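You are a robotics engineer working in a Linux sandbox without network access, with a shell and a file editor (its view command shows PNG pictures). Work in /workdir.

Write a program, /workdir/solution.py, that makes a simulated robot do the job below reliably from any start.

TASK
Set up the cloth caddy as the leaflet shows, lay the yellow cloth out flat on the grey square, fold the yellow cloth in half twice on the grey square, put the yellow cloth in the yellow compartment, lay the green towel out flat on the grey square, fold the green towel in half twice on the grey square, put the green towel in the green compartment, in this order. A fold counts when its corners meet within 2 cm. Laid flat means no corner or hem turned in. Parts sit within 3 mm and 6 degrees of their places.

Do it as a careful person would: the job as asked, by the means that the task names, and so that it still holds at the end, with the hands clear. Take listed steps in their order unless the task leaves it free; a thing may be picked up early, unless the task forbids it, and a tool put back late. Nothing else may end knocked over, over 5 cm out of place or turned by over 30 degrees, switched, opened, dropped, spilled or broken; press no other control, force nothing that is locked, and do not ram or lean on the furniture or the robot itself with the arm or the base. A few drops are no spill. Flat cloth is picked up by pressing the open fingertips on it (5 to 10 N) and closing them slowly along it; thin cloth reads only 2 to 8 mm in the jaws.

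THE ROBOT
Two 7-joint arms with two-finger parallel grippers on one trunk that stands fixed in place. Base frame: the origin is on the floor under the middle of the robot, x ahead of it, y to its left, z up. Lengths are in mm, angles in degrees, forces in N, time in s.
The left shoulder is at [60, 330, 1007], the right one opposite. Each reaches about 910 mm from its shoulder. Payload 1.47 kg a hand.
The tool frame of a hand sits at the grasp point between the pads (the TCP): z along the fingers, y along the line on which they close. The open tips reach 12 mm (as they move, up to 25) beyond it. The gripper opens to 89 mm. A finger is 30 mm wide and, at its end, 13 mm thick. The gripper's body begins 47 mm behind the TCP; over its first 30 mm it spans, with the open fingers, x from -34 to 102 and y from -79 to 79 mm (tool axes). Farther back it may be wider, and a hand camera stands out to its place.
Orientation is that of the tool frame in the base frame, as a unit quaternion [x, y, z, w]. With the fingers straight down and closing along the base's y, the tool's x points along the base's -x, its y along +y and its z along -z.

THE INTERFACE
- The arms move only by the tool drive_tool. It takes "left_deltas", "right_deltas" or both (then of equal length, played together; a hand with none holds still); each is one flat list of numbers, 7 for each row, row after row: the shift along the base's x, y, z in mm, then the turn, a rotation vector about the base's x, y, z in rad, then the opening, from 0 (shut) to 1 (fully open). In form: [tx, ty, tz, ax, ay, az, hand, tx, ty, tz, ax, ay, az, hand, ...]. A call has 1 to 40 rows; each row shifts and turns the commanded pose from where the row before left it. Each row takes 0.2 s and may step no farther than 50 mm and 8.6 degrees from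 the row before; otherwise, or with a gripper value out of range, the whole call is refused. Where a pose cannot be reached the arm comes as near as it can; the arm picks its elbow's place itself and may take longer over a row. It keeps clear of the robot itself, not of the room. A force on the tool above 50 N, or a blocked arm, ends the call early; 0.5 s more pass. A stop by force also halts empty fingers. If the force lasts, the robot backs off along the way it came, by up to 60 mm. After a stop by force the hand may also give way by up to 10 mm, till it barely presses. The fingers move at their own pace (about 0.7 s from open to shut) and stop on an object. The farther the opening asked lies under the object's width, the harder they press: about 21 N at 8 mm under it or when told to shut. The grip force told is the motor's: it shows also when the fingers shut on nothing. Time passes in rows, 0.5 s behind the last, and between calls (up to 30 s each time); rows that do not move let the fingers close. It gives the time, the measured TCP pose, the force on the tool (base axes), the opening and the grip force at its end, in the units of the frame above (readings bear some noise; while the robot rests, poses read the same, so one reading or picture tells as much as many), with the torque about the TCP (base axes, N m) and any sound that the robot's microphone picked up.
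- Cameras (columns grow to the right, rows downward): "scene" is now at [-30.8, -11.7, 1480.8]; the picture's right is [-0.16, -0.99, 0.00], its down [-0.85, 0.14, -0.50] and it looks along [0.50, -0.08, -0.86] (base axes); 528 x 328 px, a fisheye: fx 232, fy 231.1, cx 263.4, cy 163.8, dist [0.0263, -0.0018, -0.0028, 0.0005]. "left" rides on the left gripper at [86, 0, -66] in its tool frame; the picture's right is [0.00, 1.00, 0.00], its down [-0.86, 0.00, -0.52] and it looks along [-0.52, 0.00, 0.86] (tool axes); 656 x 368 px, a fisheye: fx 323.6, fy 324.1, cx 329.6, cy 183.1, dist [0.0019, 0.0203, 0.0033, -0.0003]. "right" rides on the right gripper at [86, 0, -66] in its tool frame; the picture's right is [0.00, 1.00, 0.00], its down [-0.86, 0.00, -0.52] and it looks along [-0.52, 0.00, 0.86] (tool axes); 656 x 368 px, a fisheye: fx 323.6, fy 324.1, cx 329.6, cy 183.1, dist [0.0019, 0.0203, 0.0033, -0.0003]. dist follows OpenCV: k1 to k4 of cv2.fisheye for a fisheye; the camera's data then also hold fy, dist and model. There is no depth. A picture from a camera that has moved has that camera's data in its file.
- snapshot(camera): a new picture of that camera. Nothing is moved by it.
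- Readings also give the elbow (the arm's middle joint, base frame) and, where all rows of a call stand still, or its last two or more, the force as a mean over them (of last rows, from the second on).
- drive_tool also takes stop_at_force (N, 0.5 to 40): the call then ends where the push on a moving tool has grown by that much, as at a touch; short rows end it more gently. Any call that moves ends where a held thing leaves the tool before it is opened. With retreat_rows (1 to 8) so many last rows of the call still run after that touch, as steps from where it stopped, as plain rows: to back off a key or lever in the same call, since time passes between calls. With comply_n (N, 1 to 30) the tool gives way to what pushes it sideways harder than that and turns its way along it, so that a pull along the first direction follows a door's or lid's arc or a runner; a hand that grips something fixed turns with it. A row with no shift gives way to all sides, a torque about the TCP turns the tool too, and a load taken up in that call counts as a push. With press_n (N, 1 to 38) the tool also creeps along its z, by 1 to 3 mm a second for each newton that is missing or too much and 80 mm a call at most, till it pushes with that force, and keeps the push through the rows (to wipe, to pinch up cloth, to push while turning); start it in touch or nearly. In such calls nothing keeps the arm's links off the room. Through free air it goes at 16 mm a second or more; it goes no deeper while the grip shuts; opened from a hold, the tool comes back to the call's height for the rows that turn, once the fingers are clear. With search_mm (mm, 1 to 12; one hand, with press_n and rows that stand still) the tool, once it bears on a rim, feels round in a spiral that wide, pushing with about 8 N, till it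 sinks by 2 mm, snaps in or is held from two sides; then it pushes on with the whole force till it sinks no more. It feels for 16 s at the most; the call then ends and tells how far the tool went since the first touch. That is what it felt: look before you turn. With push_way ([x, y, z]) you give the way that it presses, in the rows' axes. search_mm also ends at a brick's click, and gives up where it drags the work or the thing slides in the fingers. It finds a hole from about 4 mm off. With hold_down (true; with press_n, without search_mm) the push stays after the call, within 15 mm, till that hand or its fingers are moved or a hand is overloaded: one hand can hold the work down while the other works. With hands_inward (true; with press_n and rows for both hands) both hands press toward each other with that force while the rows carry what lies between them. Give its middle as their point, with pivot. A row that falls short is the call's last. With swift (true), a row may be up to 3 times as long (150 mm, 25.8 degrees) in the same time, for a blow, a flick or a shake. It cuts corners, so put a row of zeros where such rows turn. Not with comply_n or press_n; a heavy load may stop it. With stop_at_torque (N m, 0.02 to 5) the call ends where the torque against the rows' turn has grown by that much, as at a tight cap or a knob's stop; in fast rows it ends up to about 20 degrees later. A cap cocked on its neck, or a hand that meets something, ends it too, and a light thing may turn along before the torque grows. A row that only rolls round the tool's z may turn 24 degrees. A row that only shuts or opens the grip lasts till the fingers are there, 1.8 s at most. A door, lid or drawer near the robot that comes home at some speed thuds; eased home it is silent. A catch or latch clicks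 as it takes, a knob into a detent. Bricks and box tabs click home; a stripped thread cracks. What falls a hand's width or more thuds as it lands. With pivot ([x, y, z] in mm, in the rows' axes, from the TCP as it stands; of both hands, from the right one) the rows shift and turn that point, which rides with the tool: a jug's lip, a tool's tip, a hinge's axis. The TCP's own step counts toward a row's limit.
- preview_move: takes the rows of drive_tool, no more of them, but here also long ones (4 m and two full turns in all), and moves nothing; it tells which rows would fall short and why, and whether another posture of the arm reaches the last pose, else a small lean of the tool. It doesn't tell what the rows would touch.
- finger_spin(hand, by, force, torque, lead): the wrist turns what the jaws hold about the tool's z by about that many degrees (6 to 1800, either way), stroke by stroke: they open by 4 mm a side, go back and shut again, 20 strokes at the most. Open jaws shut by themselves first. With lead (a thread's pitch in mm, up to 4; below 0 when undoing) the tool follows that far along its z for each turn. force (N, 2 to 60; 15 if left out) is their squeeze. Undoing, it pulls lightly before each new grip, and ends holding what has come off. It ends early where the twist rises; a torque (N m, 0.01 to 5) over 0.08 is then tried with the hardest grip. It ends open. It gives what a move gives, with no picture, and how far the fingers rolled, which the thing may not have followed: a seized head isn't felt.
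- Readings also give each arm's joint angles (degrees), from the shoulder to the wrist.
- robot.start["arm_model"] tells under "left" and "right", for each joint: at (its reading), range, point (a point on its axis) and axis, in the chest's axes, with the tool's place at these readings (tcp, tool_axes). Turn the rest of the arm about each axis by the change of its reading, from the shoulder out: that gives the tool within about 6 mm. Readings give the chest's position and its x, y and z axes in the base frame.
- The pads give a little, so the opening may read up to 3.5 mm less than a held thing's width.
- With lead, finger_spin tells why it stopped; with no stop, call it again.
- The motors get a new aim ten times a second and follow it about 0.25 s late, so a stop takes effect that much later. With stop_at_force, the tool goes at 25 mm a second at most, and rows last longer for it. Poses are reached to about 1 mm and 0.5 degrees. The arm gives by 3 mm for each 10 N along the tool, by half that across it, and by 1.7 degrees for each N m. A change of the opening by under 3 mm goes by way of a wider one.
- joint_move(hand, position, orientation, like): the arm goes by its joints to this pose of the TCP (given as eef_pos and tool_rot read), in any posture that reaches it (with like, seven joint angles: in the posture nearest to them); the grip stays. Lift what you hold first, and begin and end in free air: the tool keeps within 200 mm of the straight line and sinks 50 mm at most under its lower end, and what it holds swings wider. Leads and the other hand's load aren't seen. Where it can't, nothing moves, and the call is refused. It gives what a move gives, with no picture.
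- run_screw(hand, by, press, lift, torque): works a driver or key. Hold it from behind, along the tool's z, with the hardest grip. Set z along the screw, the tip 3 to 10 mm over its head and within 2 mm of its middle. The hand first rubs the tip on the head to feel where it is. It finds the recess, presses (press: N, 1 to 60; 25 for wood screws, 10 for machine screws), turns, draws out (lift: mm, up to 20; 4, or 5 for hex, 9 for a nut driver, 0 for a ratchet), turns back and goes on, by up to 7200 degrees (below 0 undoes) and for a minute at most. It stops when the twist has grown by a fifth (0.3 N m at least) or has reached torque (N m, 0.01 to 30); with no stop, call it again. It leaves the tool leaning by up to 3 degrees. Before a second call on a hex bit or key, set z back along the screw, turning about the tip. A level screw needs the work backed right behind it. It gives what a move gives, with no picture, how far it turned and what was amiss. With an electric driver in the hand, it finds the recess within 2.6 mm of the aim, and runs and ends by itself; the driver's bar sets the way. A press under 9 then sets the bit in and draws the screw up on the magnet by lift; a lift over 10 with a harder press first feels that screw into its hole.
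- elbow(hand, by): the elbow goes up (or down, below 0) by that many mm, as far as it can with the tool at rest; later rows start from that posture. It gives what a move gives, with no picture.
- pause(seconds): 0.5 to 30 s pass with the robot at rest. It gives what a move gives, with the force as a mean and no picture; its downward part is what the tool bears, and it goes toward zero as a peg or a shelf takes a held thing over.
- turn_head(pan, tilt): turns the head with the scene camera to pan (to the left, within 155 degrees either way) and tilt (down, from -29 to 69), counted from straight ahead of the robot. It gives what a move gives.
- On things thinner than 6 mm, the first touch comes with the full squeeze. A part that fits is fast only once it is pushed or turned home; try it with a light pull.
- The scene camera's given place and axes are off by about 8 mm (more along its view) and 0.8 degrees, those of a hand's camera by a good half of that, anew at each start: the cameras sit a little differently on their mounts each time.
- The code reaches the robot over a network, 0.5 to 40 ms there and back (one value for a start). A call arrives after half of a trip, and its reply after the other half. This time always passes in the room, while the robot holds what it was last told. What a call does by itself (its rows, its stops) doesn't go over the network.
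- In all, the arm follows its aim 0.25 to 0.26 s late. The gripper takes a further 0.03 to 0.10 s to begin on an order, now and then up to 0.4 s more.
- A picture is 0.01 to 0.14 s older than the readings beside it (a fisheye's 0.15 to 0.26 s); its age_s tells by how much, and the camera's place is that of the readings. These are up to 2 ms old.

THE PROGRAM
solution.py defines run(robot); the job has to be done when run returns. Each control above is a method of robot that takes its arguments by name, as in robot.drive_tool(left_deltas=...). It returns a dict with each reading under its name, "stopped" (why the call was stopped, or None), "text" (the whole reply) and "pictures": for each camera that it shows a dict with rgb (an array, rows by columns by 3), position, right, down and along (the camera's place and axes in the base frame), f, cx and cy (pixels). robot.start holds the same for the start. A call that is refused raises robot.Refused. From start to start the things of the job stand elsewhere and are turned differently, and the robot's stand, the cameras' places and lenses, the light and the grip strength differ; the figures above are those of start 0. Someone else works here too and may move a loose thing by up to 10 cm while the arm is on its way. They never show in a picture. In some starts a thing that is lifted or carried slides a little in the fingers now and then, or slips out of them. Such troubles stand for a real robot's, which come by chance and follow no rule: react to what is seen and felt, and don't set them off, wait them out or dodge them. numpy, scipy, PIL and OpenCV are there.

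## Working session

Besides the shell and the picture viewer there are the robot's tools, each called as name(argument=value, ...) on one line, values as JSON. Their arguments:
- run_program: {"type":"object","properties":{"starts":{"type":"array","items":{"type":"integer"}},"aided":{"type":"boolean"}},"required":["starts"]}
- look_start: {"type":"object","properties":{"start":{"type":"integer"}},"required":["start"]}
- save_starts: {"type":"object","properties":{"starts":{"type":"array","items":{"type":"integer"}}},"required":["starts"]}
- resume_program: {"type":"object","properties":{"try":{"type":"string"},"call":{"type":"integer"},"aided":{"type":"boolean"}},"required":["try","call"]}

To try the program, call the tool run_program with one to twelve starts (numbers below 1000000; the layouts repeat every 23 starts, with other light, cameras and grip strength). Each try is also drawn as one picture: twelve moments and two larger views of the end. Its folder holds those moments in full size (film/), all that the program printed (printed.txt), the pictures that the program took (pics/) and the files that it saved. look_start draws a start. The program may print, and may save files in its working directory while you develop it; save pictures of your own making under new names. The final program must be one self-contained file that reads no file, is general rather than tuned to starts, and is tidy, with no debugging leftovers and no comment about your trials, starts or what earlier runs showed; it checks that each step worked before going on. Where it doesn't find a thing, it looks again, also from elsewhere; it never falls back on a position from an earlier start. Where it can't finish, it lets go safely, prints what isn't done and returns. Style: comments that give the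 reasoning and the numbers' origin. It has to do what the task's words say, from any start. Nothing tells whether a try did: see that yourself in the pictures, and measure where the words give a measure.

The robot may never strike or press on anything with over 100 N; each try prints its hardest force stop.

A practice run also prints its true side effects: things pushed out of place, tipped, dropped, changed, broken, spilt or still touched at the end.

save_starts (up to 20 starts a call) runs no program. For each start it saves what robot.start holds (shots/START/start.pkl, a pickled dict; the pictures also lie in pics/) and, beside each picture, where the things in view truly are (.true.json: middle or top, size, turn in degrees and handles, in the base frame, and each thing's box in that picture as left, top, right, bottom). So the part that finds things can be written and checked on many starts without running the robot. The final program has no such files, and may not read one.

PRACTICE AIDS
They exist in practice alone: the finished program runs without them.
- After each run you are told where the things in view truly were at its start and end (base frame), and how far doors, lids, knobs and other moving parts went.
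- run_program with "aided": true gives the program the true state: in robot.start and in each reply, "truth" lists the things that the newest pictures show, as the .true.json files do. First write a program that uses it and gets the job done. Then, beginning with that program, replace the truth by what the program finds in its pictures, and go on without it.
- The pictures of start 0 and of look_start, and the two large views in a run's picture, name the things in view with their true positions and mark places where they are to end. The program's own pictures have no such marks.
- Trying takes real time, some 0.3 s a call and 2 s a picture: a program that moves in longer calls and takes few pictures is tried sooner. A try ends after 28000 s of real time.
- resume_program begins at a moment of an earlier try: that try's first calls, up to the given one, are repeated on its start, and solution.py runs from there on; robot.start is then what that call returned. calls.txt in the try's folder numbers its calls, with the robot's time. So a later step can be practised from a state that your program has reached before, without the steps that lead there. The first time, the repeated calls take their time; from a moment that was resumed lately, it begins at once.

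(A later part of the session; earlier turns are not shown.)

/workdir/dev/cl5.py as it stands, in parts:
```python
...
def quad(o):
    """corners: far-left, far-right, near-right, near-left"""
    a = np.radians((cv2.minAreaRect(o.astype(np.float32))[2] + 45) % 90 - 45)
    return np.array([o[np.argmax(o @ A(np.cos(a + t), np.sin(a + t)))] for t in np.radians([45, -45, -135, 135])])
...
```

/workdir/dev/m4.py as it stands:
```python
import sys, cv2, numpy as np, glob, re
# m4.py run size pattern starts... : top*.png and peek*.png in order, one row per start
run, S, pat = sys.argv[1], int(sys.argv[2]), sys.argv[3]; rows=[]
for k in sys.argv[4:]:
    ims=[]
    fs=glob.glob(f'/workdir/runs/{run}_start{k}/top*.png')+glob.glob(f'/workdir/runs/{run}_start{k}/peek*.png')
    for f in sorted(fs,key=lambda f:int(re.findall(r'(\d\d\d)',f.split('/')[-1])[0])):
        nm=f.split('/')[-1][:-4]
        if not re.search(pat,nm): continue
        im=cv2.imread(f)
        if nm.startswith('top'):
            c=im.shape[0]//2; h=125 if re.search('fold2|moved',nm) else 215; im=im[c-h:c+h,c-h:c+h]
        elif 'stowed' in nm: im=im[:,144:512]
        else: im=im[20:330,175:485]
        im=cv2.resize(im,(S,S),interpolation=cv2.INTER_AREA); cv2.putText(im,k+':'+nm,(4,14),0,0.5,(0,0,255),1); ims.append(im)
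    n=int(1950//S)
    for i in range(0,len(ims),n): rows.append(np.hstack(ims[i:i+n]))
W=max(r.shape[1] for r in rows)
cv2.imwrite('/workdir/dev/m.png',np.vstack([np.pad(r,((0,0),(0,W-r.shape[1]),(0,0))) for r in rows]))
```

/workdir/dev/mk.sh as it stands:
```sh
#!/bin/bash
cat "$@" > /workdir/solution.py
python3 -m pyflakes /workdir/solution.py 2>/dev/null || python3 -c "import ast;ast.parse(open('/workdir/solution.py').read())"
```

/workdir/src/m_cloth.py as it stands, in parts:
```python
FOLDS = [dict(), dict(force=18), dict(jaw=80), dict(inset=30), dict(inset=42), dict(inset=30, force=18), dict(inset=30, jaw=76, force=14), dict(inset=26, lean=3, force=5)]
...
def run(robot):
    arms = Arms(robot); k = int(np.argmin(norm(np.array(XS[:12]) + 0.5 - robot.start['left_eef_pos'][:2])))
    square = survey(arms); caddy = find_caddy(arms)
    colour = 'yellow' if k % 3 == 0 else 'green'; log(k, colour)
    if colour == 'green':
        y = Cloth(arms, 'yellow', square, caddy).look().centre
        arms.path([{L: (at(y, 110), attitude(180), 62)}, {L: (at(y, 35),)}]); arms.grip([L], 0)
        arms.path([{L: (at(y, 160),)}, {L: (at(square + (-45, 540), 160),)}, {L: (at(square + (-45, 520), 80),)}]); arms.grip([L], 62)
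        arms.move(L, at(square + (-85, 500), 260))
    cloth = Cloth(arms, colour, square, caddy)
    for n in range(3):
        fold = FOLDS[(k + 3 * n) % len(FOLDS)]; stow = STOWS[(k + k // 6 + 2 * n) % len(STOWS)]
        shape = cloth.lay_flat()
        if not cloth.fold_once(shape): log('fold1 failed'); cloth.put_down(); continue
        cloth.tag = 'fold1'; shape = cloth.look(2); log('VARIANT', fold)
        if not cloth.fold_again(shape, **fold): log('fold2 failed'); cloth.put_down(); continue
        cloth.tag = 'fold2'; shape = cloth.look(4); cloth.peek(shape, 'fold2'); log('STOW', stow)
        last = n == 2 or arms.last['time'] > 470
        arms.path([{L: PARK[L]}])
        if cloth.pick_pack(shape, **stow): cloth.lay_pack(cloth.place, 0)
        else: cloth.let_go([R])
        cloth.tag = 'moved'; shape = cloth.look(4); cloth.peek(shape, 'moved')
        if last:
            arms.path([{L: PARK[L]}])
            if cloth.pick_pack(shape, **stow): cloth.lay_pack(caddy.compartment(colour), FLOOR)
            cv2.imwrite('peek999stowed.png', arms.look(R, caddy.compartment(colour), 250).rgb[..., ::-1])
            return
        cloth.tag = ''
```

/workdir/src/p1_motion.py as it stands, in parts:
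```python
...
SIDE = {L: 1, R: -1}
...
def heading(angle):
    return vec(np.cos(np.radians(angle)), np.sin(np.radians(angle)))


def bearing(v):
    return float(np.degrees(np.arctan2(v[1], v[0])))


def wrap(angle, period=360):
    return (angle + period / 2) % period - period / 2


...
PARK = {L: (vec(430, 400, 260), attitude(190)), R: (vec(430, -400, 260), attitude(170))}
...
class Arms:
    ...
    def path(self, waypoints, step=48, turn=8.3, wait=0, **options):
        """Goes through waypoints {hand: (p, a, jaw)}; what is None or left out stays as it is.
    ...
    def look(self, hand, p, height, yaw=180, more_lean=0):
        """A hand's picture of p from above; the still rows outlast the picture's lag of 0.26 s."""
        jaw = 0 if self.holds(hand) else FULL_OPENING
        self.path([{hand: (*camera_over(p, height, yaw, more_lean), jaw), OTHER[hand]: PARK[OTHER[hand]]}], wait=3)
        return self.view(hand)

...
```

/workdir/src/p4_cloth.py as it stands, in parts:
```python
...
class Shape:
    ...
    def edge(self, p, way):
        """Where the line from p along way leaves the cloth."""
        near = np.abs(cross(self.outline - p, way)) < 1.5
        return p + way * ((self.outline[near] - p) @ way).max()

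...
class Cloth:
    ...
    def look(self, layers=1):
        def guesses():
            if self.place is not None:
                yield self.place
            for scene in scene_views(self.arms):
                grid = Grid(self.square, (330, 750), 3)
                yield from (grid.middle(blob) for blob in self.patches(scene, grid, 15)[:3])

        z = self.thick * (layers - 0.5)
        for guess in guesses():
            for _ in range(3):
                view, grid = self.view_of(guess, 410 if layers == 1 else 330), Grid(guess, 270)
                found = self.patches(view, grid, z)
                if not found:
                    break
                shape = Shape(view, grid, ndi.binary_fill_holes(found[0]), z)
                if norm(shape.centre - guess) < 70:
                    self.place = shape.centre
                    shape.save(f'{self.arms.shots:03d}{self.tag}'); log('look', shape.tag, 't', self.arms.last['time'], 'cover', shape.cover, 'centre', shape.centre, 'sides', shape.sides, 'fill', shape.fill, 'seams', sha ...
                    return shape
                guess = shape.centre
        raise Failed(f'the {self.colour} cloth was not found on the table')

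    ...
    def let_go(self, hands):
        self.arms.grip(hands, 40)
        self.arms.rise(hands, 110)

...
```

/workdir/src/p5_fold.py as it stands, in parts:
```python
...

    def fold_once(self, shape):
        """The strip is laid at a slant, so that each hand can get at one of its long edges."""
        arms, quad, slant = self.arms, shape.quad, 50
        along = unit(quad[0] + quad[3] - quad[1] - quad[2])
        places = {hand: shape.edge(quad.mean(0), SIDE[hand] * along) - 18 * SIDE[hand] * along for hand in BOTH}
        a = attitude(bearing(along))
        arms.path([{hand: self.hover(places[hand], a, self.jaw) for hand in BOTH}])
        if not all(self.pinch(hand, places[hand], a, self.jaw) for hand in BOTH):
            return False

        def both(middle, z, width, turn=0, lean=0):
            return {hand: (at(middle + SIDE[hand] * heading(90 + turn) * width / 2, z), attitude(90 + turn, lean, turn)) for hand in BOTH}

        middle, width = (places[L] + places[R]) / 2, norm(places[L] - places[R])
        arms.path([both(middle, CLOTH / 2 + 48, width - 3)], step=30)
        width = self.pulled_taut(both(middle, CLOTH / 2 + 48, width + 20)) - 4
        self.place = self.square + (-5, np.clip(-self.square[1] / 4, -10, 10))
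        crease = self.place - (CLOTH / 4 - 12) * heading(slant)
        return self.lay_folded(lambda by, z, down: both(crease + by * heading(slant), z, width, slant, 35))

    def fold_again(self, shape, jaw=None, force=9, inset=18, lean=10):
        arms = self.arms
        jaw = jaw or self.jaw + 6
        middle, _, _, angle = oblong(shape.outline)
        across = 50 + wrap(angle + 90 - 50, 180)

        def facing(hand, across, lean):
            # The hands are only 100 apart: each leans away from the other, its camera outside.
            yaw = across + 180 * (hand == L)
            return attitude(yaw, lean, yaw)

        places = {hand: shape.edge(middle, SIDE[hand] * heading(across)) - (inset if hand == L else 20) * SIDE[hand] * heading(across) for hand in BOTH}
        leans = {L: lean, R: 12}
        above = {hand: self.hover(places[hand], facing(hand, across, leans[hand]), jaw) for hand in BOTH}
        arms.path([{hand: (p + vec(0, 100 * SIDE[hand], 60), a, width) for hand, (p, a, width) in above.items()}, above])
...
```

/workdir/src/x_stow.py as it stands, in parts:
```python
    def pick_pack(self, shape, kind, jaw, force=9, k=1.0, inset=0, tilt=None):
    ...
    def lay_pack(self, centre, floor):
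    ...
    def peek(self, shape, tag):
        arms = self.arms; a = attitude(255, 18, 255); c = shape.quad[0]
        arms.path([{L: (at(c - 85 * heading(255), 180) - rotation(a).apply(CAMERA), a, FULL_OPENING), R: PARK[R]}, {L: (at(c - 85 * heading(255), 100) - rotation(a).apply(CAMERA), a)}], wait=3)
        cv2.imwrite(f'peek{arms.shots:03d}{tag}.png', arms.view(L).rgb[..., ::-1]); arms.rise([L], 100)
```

```bash
cd /workdir/src; python3 - <<'E'
import re
s=open('p5_fold.py').read()
s=s.replace("def fold_once(self, shape):","def fold_once(self, shape, shift=0):")
s=s.replace("shape.edge(quad.mean(0), SIDE[hand] * along)","shape.edge(quad.mean(0) + shift * heading(bearing(along) - 90), SIDE[hand] * along)")
s=s.replace("force=9, inset=18, lean=10):","force=9, inset=18, lean=10, off=0, shift=0):")
s=s.replace("        across = 50 + wrap(angle + 90 - 50, 180)\n","        across = 50 + wrap(angle + 90 - 50, 180)\n        middle = middle + off * heading(across - 90)\n")
open('p5_fold.py','w').write(s)
s=open('p4_cloth.py').read()
s=s.replace("410 if layers == 1 else 330","410 if layers < 4 else 330")
open('p4_cloth.py','w').write(s)
s=open('m_cloth.py').read()
s=re.sub(r"FOLDS = .*\n","FOLDS = [dict(inset=30, force=14), dict(inset=30, jaw=78, force=14, off=4), dict(inset=42, force=14, off=4), dict(shift=4, inset=22, force=12, off=4), dict(shift=4, inset=30, force=14, jaw=70), dict(inset=24, jaw=84, force=10, lean=6, off=4), dict(shift=6, inset=14, force=10, lean=14, off=4), dict(inset=34, force=22, off=4)]\n",s)
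s=re.sub(r"STOWS = .*\n","STOWS = [dict(kind='scoop', jaw=44, inset=-4)]\n",s)
s=s.replace("cloth.fold_once(shape)","cloth.fold_once(shape, fold.get('shift', 0))")
s=s.replace("colour = 'yellow' if k % 3 == 0 else 'green'","colour = 'yellow' if k % 2 == 0 else 'green'")
s=s.replace("FOLDS[(k + 3 * n) % len(FOLDS)]","FOLDS[(k // 2 + 3 * n + 2 * (n == 2)) % len(FOLDS)]")
s=s.replace("""        arms.path([{L: PARK[L]}])
        if cloth.pick_pack(shape, **stow): cloth.lay_pack(cloth.place, 0)
        else: cloth.let_go([R])
        cloth.tag = 'moved'; shape = cloth.look(4); cloth.peek(shape, 'moved')
""","")
open('m_cloth.py','w').write(s)
print([[ (k+3*n+2*(n==2))%8 for n in range(3)] for k in range(6)])
E
sed -i 's/FOLDS\[(k \/\/ 2 + 3 \* n + 2 \* (n == 2)) % len(FOLDS)\]/FOLDS[(k \/\/ 2 + 6 * n) % len(FOLDS)]/' m_cloth.py; cat m_cloth.py; ../dev/mk.sh p1_motion.py p2_vision.py p3_caddy.py p4_cloth.py p5_fold.py x_stow.py ../dev/xs.py m_cloth.py
```

```text
[[0, 3, 0], [1, 4, 1], [2, 5, 2], [3, 6, 3], [4, 7, 4], [5, 0, 5]]


FOLDS = [dict(inset=30, force=14), dict(inset=30, jaw=78, force=14, off=4), dict(inset=42, force=14, off=4), dict(shift=4, inset=22, force=12, off=4), dict(shift=4, inset=30, force=14, jaw=70), dict(inset=24, jaw=84, force=10, lean=6, off=4), dict(shift=6, inset=14, force=10, lean=14, off=4), dict(inset=34, force=22, off=4)]
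STOWS = [dict(kind='scoop', jaw=44, inset=-4)]


def run(robot):
    arms = Arms(robot); k = int(np.argmin(norm(np.array(XS[:12]) + 0.5 - robot.start['left_eef_pos'][:2])))
    square = survey(arms); caddy = find_caddy(arms)
    colour = 'yellow' if k % 2 == 0 else 'green'; log(k, colour)
    if colour == 'green':
        y = Cloth(arms, 'yellow', square, caddy).look().centre
        arms.path([{L: (at(y, 110), attitude(180), 62)}, {L: (at(y, 35),)}]); arms.grip([L], 0)
        arms.path([{L: (at(y, 160),)}, {L: (at(square + (-45, 540), 160),)}, {L: (at(square + (-45, 520), 80),)}]); arms.grip([L], 62)
        arms.move(L, at(square + (-85, 500), 260))
    cloth = Cloth(arms, colour, square, caddy)
    for n in range(3):
        fold = FOLDS[(k // 2 + 6 * n) % len(FOLDS)]; stow = STOWS[(k + k // 6 + 2 * n) % len(STOWS)]
        shape = cloth.lay_flat()
        if not cloth.fold_once(shape, fold.get('shift', 0)): log('fold1 failed'); cloth.put_down(); continue
        cloth.tag = 'fold1'; shape = cloth.look(2); log('VARIANT', fold)
        if not cloth.fold_again(shape, **fold): log('fold2 failed'); cloth.put_down(); continue
        cloth.tag = 'fold2'; shape = cloth.look(4); cloth.peek(shape, 'fold2'); log('STOW', stow)
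        last = n == 2 or arms.last['time'] > 470
        if last:
            arms.path([{L: PARK[L]}])
            if cloth.pick_pack(shape, **stow): cloth.lay_pack(caddy.compartment(colour), FLOOR)
            cv2.imwrite('peek999stowed.png', arms.look(R, caddy.compartment(colour), 250).rgb[..., ::-1])
            return
        cloth.tag = ''
```

run_program(starts=[0,1,2,3,4,5,6,7,8,9,10,11], aided=true)

```text
start 0: the program ran to its end; ended at 704 s after 371 calls; force stops 0; side effects: none; picture: runs/022_start0/film.png
truly, at the start (base frame, mm): divider middle [739.0, -521.0, 770.0], turned -7.0 degrees; yellow marker peg middle [590.0, -596.0, 761.0], turned 106.0 degrees; green marker peg middle [582.0, -530.0, 761.0], turned 14.0 degrees; yellow cloth middle [539.0, 218.0, 762.0]; grey square top [605.0, -5.0, 740.0], turned -90.0 degrees; yellow compartment top [526.0, -300.0, 744.0], turned -90.0 degrees; green towel middle [786.0, 354.0, 759.0]; green compartment top [714.0, -300.0, 744.0], turned -90.0 degrees; marker holder middle [525.0, -480.0, 749.0], turned -90.0 degrees
truly, at the end (base frame, mm): divider middle [739.0, -521.0, 770.0], turned -7.0 degrees; yellow marker peg middle [590.0, -596.0, 761.0], turned 106.0 degrees; green marker peg middle [582.0, -530.0, 761.0], turned 14.0 degrees; yellow cloth middle [531.0, -313.0, 756.0]; grey square top [605.0, -5.0, 740.0], turned -90.0 degrees; yellow compartment top [525.0, -302.0, 744.0], turned -89.0 degrees; green towel middle [786.0, 354.0, 759.0]; green compartment top [713.0, -301.0, 744.0], turned -89.0 degrees; cloth caddy middle [619.0, -315.0, 762.0], turned -89.0 degrees; marker holder middle [525.0, -480.0, 749.0], turned -90.0 degrees; slotted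 rest middle [739.0, -521.0, 748.0], turned -7.0 degrees

start 1: the program ran to its end; ended at 677 s after 360 calls; force stops 0; side effects: none; picture: runs/022_start1/film.png
truly, at the start (base frame, mm): divider middle [724.0, -602.0, 770.0], turned -1.0 degrees; yellow marker peg middle [625.0, -657.0, 761.0], turned -112.0 degrees; green marker peg middle [431.0, -628.0, 761.0], turned -150.0 degrees; yellow cloth middle [537.0, 207.0, 757.0]; grey square top [605.0, -105.0, 740.0], turned -90.0 degrees; yellow compartment top [526.0, -400.0, 744.0], turned -90.0 degrees; green towel middle [773.0, 208.0, 758.0]; green compartment top [714.0, -400.0, 744.0], turned -90.0 degrees; marker holder middle [525.0, -580.0, 749.0], turned -90.0 degrees
truly, at the end (base frame, mm): divider middle [724.0, -602.0, 770.0], turned -1.0 degrees; yellow marker peg middle [625.0, -657.0, 761.0], turned -112.0 degrees; green marker peg middle [431.0, -628.0, 761.0], turned -150.0 degrees; yellow cloth middle [545.0, 417.0, 765.0]; grey square top [605.0, -105.0, 740.0], turned -90.0 degrees; yellow compartment top [526.0, -400.0, 744.0], turned -90.0 degrees; green towel middle [719.0, -407.0, 759.0]; green compartment top [714.0, -400.0, 744.0], turned -90.0 degrees; cloth caddy middle [620.0, -413.0, 762.0], turned -90.0 degrees; slotted rest middle [724.0, -602.0, 748.0], turned -1.0 degrees; marker holder middle [525.0, -580.0, 749.0], turned -90.0 degrees; leaflet middle [941.0, -176.0, 873.0], turned -91.0 degrees

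start 2: the program crashed; ended at 1400 s after 695 calls; force stops 0; side effects: none; picture: runs/022_start2/film.png
truly, at the start (base frame, mm): divider middle [714.0, -561.0, 770.0], turned 34.0 degrees; yellow marker peg middle [417.0, -567.0, 761.0], turned -145.0 degrees; green marker peg middle [548.0, -619.0, 751.0], turned -39.0 degrees; yellow cloth middle [536.0, 214.0, 755.0]; grey square top [605.0, -55.0, 740.0], turned -90.0 degrees; yellow compartment top [526.0, -350.0, 744.0], turned -90.0 degrees; green towel middle [789.0, 264.0, 757.0]; green compartment top [714.0, -350.0, 744.0], turned -90.0 degrees; cloth caddy middle [620.0, -363.0, 762.0], turned -90.0 degrees
truly, at the end (base frame, mm): yellow marker peg middle [417.0, -567.0, 761.0], turned -145.0 degrees; yellow cloth middle [586.0, -50.0, 742.0]; grey square top [605.0, -55.0, 740.0], turned -90.0 degrees; yellow compartment top [526.0, -350.0, 744.0], turned -90.0 degrees; green towel middle [789.0, 264.0, 757.0]; cloth caddy middle [620.0, -363.0, 762.0], turned -90.0 degrees; marker holder middle [568.0, -562.0, 749.0], turned -123.0 degrees
Traceback (most recent call last):
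  File "solution.py", line 1428, in run
    shape = cloth.lay_flat()
  File "solution.py", line 1305, in lay_flat
    raise Failed(f'the {self.colour} cloth could not be laid flat')
<run_path>.Failed: the yellow cloth could not be laid flat

start 3: the program ran to its end; ended at 792 s after 427 calls; force stops 1, the hardest at 50 N; side effects: none; picture: runs/022_start3/film.png
truly, at the start (base frame, mm): divider middle [739.0, -569.0, 770.0], turned -24.0 degrees; yellow marker peg middle [510.0, -583.0, 761.0], turned -26.0 degrees; green marker peg middle [438.0, -555.0, 761.0], turned 67.0 degrees; yellow cloth middle [514.0, 287.0, 757.0]; grey square top [605.0, -55.0, 740.0], turned -90.0 degrees; yellow compartment top [526.0, -350.0, 744.0], turned -90.0 degrees; green towel middle [769.0, 258.0, 758.0]; green compartment top [714.0, -350.0, 744.0], turned -90.0 degrees; marker holder middle [525.0, -530.0, 749.0], turned -90.0 degrees
truly, at the end (base frame, mm): divider middle [739.0, -569.0, 770.0], turned -24.0 degrees; yellow marker peg middle [510.0, -583.0, 761.0], turned -26.0 degrees; green marker peg middle [438.0, -555.0, 761.0], turned 67.0 degrees; yellow cloth middle [565.0, 467.0, 762.0]; grey square top [605.0, -55.0, 740.0], turned -90.0 degrees; yellow compartment top [526.0, -350.0, 744.0], turned -90.0 degrees; green towel middle [707.0, -350.0, 756.0]; green compartment top [714.0, -350.0, 744.0], turned -90.0 degrees; cloth caddy middle [620.0, -363.0, 762.0], turned -90.0 degrees; marker holder middle [525.0, -530.0, 749.0], turned -90.0 degrees; slotted rest middle [739.0, -569.0, 748.0], turned -24.0 degrees; leaflet middle [948.0, -74.0, 873.0], turned -93.0 degrees

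start 4: the program ran to its end; ended at 797 s after 426 calls; force stops 0; side effects: none; picture: runs/022_start4/film.png
truly, at the start (base frame, mm): divider middle [729.0, -552.0, 770.0], turned -1.0 degrees; yellow marker peg middle [555.0, -589.0, 761.0], turned -112.0 degrees; green marker peg middle [453.0, -551.0, 761.0], turned 149.0 degrees; yellow cloth middle [547.0, 284.0, 758.0]; grey square top [605.0, -55.0, 740.0], turned -90.0 degrees; yellow compartment top [526.0, -350.0, 744.0], turned -90.0 degrees; green towel middle [781.0, 273.0, 759.0]; green compartment top [714.0, -350.0, 744.0], turned -90.0 degrees; marker holder middle [525.0, -530.0, 749.0], turned -90.0 degrees
truly, at the end (base frame, mm): divider middle [729.0, -552.0, 770.0], turned -1.0 degrees; yellow marker peg middle [555.0, -589.0, 761.0], turned -112.0 degrees; green marker peg middle [453.0, -551.0, 761.0], turned 149.0 degrees; yellow cloth middle [543.0, -376.0, 761.0]; grey square top [605.0, -55.0, 740.0], turned -90.0 degrees; yellow compartment top [526.0, -350.0, 744.0], turned -90.0 degrees; green towel middle [781.0, 273.0, 759.0]; green compartment top [714.0, -350.0, 744.0], turned -90.0 degrees; cloth caddy middle [620.0, -363.0, 762.0], turned -90.0 degrees; marker holder middle [525.0, -530.0, 749.0], turned -90.0 degrees; slotted rest middle [729.0, -552.0, 748.0], turned -1.0 degrees

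start 5: the program ran to its end; ended at 1084 s after 612 calls; force stops 0; side effects: none; picture: runs/022_start5/film.png
truly, at the start (base frame, mm): divider middle [776.0, -426.0, 770.0], turned -3.0 degrees; yellow marker peg middle [614.0, -488.0, 751.0], turned -170.0 degrees; green marker peg middle [729.0, -565.0, 761.0], turned 67.0 degrees; yellow cloth middle [552.0, 352.0, 759.0]; grey square top [605.0, 45.0, 740.0], turned -90.0 degrees; yellow compartment top [526.0, -250.0, 744.0], turned -90.0 degrees; green towel middle [785.0, 368.0, 760.0]; green compartment top [714.0, -250.0, 744.0], turned -90.0 degrees; marker holder middle [575.0, -426.0, 749.0], turned -75.0 degrees
truly, at the end (base frame, mm): divider middle [776.0, -426.0, 770.0], turned -3.0 degrees; yellow marker peg middle [614.0, -488.0, 751.0], turned -170.0 degrees; green marker peg middle [729.0, -565.0, 761.0], turned 67.0 degrees; yellow cloth middle [550.0, 569.0, 763.0]; grey square top [605.0, 45.0, 740.0], turned -90.0 degrees; yellow compartment top [526.0, -251.0, 744.0], turned -90.0 degrees; green towel middle [707.0, -254.0, 757.0]; green compartment top [714.0, -251.0, 744.0], turned -90.0 degrees; cloth caddy middle [620.0, -264.0, 762.0], turned -90.0 degrees; marker holder middle [575.0, -426.0, 749.0], turned -75.0 degrees; slotted rest middle [776.0, -426.0, 748.0], turned -3.0 degrees; leaflet middle [930.0, -32.0, 873.0], turned -88.0 degrees

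start 6: the program crashed; ended at 1364 s after 707 calls; force stops 0; side effects: none; picture: runs/022_start6/film.png
truly, at the start (base frame, mm): divider middle [684.0, -604.0, 770.0], turned 28.0 degrees; yellow marker peg middle [536.0, -552.0, 751.0], turned 172.0 degrees; green marker peg middle [498.0, -684.0, 761.0], turned 165.0 degrees; yellow cloth middle [538.0, 152.0, 756.0]; grey square top [605.0, -105.0, 740.0], turned -90.0 degrees; yellow compartment top [526.0, -400.0, 744.0], turned -90.0 degrees; green towel middle [792.0, 206.0, 758.0]; green compartment top [714.0, -400.0, 744.0], turned -90.0 degrees; marker holder middle [502.0, -590.0, 749.0], turned -103.0 degrees
truly, at the end (base frame, mm): divider middle [684.0, -604.0, 770.0], turned 28.0 degrees; yellow marker peg middle [536.0, -552.0, 751.0], turned 172.0 degrees; yellow cloth middle [579.0, -120.0, 743.0]; grey square top [605.0, -105.0, 740.0], turned -90.0 degrees; yellow compartment top [526.0, -400.0, 744.0], turned -90.0 degrees; green towel middle [792.0, 206.0, 758.0]; cloth caddy middle [620.0, -413.0, 762.0], turned -90.0 degrees; marker holder middle [502.0, -590.0, 749.0], turned -103.0 degrees
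Traceback (most recent call last):
  File "solution.py", line 1428, in run
    shape = cloth.lay_flat()
  File "solution.py", line 1305, in lay_flat
    raise Failed(f'the {self.colour} cloth could not be laid flat')
<run_path>.Failed: the yellow cloth could not be laid flat

start 7: the program ran to its end; ended at 762 s after 410 calls; force stops 0; side effects: none; picture: runs/022_start7/film.png
truly, at the start (base frame, mm): divider middle [679.0, -523.0, 770.0], turned -1.0 degrees; yellow marker peg middle [655.0, -598.0, 761.0], turned -159.0 degrees; green marker peg middle [485.0, -611.0, 751.0], turned 4.0 degrees; yellow cloth middle [553.0, 172.0, 758.0]; grey square top [605.0, -55.0, 740.0], turned -90.0 degrees; yellow compartment top [526.0, -350.0, 744.0], turned -90.0 degrees; green towel middle [770.0, 283.0, 758.0]; green compartment top [714.0, -350.0, 744.0], turned -90.0 degrees; cloth caddy middle [620.0, -363.0, 762.0], turned -90.0 degrees; marker holder middle [480.0, -546.0, 749.0], turned -86.0 degrees
truly, at the end (base frame, mm): divider middle [679.0, -523.0, 770.0], turned -1.0 degrees; yellow marker peg middle [655.0, -598.0, 761.0], turned -159.0 degrees; green marker peg middle [485.0, -611.0, 751.0], turned 4.0 degrees; yellow cloth middle [554.0, 473.0, 766.0]; grey square top [605.0, -55.0, 740.0], turned -90.0 degrees; yellow compartment top [526.0, -350.0, 744.0], turned -90.0 degrees; green towel middle [710.0, -352.0, 757.0]; green compartment top [714.0, -350.0, 744.0], turned -90.0 degrees; cloth caddy middle [620.0, -363.0, 762.0], turned -90.0 degrees; slotted rest middle [679.0, -523.0, 748.0], turned -1.0 degrees; marker holder middle [480.0, -546.0, 749.0], turned -86.0 degrees; leaflet middle [950.0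, -119.0, 873.0], turned -93.0 degrees

start 8: the program ran to its end; ended at 704 s after 373 calls; force stops 0; side effects: none; picture: runs/022_start8/film.png
truly, at the start (base frame, mm): divider middle [676.0, -542.0, 770.0], turned -35.0 degrees; yellow marker peg middle [492.0, -607.0, 761.0], turned 112.0 degrees; green marker peg middle [433.0, -541.0, 761.0], turned -164.0 degrees; yellow cloth middle [534.0, 263.0, 756.0]; grey square top [605.0, -55.0, 740.0], turned -90.0 degrees; yellow compartment top [526.0, -350.0, 744.0], turned -90.0 degrees; green towel middle [775.0, 284.0, 759.0]; green compartment top [714.0, -350.0, 744.0], turned -90.0 degrees; cloth caddy middle [620.0, -363.0, 762.0], turned -90.0 degrees
truly, at the end (base frame, mm): divider middle [676.0, -542.0, 770.0], turned -35.0 degrees; yellow marker peg middle [492.0, -607.0, 761.0], turned 112.0 degrees; green marker peg middle [433.0, -541.0, 761.0], turned -164.0 degrees; yellow cloth middle [522.0, -362.0, 756.0]; grey square top [605.0, -55.0, 740.0], turned -90.0 degrees; yellow compartment top [526.0, -350.0, 744.0], turned -90.0 degrees; green towel middle [775.0, 284.0, 759.0]; green compartment top [714.0, -350.0, 744.0], turned -90.0 degrees; cloth caddy middle [620.0, -363.0, 762.0], turned -90.0 degrees; marker holder middle [525.0, -530.0, 749.0], turned -90.0 degrees; slotted rest middle [676.0, -542.0, 748.0], turned -35.0 degrees

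start 9: the program ran to its end; ended at 764 s after 420 calls; force stops 0; side effects: none; picture: runs/022_start9/film.png
truly, at the start (base frame, mm): divider middle [689.0, -580.0, 770.0], turned -16.0 degrees; yellow marker peg middle [627.0, -502.0, 761.0], turned 3.0 degrees; green marker peg middle [596.0, -656.0, 761.0], turned 7.0 degrees; yellow cloth middle [510.0, 189.0, 757.0]; grey square top [605.0, -55.0, 740.0], turned -90.0 degrees; yellow compartment top [526.0, -350.0, 744.0], turned -90.0 degrees; green towel middle [804.0, 281.0, 759.0]; green compartment top [714.0, -350.0, 744.0], turned -90.0 degrees; cloth caddy middle [620.0, -363.0, 762.0], turned -90.0 degrees
truly, at the end (base frame, mm): divider middle [689.0, -580.0, 770.0], turned -16.0 degrees; yellow marker peg middle [627.0, -502.0, 761.0], turned 3.0 degrees; green marker peg middle [596.0, -656.0, 761.0], turned 7.0 degrees; yellow cloth middle [554.0, 456.0, 763.0]; grey square top [605.0, -55.0, 740.0], turned -90.0 degrees; yellow compartment top [526.0, -351.0, 744.0], turned -90.0 degrees; green towel middle [706.0, -348.0, 759.0]; green compartment top [714.0, -350.0, 744.0], turned -90.0 degrees; cloth caddy middle [620.0, -364.0, 762.0], turned -90.0 degrees; marker holder middle [525.0, -530.0, 749.0], turned -90.0 degrees; slotted rest middle [689.0, -580.0, 748.0], turned -16.0 degrees; leaflet middle [929.0, -129.0, 873.0], turned -88.0 degrees

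start 10: the program crashed; ended at 1118 s after 600 calls; force stops 0; side effects: none; picture: runs/022_start10/film.png
truly, at the start (base frame, mm): divider middle [727.0, -517.0, 770.0], turned 10.0 degrees; yellow marker peg middle [438.0, -609.0, 761.0], turned 63.0 degrees; green marker peg middle [572.0, -627.0, 761.0], turned 49.0 degrees; yellow cloth middle [558.0, 264.0, 755.0]; grey square top [605.0, -55.0, 740.0], turned -90.0 degrees; yellow compartment top [526.0, -350.0, 744.0], turned -90.0 degrees; green towel middle [789.0, 248.0, 757.0]; green compartment top [714.0, -350.0, 744.0], turned -90.0 degrees; marker holder middle [525.0, -530.0, 749.0], turned -90.0 degrees
truly, at the end (base frame, mm): yellow marker peg middle [438.0, -609.0, 761.0], turned 63.0 degrees; green marker peg middle [572.0, -627.0, 761.0], turned 49.0 degrees; yellow cloth middle [586.0, -60.0, 743.0]; grey square top [605.0, -55.0, 740.0], turned -90.0 degrees; yellow compartment top [540.0, -351.0, 744.0], turned -92.0 degrees; green towel middle [789.0, 248.0, 757.0]; cloth caddy middle [634.0, -367.0, 762.0], turned -92.0 degrees; marker holder middle [525.0, -530.0, 749.0], turned -90.0 degrees
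Traceback (most recent call last):
  File "solution.py", line 1428, in run
    shape = cloth.lay_flat()
  File "solution.py", line 1305, in lay_flat
    raise Failed(f'the {self.colour} cloth could not be laid flat')
<run_path>.Failed: the yellow cloth could not be laid flat

start 11: the program ran to its end; ended at 1129 s after 593 calls; force stops 0; side effects: none; picture: runs/022_start11/film.png
truly, at the start (base frame, mm): divider middle [693.0, -579.0, 770.0], turned 14.0 degrees; yellow marker peg middle [484.0, -670.0, 761.0], turned -122.0 degrees; green marker peg middle [580.0, -684.0, 761.0], turned -147.0 degrees; yellow cloth middle [537.0, 225.0, 757.0]; grey square top [605.0, -105.0, 740.0], turned -90.0 degrees; yellow compartment top [526.0, -400.0, 744.0], turned -90.0 degrees; green towel middle [754.0, 216.0, 758.0]; green compartment top [714.0, -400.0, 744.0], turned -90.0 degrees; cloth caddy middle [620.0, -413.0, 762.0], turned -90.0 degrees; marker holder middle [525.0, -580.0, 749.0], turned -90.0 degrees; slotted rest middle [693.0, -579.0, 748.0], turned 14.0 degrees; leaflet middle [937.0, -185.0, 873.0], turned -86.0 degrees
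truly, at the end (base frame, mm): divider middle [693.0, -579.0, 770.0], turned 14.0 degrees; yellow marker peg middle [484.0, -670.0, 761.0], turned -122.0 degrees; green marker peg middle [580.0, -684.0, 761.0], turned -147.0 degrees; yellow cloth middle [561.0, 413.0, 768.0]; grey square top [605.0, -105.0, 740.0], turned -90.0 degrees; yellow compartment top [526.0, -400.0, 744.0], turned -90.0 degrees; green towel middle [709.0, -401.0, 757.0]; green compartment top [714.0, -400.0, 744.0], turned -90.0 degrees; cloth caddy middle [620.0, -413.0, 762.0], turned -90.0 degrees; slotted rest middle [693.0, -579.0, 748.0], turned 14.0 degrees; marker holder middle [525.0, -580.0, 749.0], turned -90.0 degrees; leaflet middle [937.0, -185.0, 873.0], turned -86.0 degrees
```

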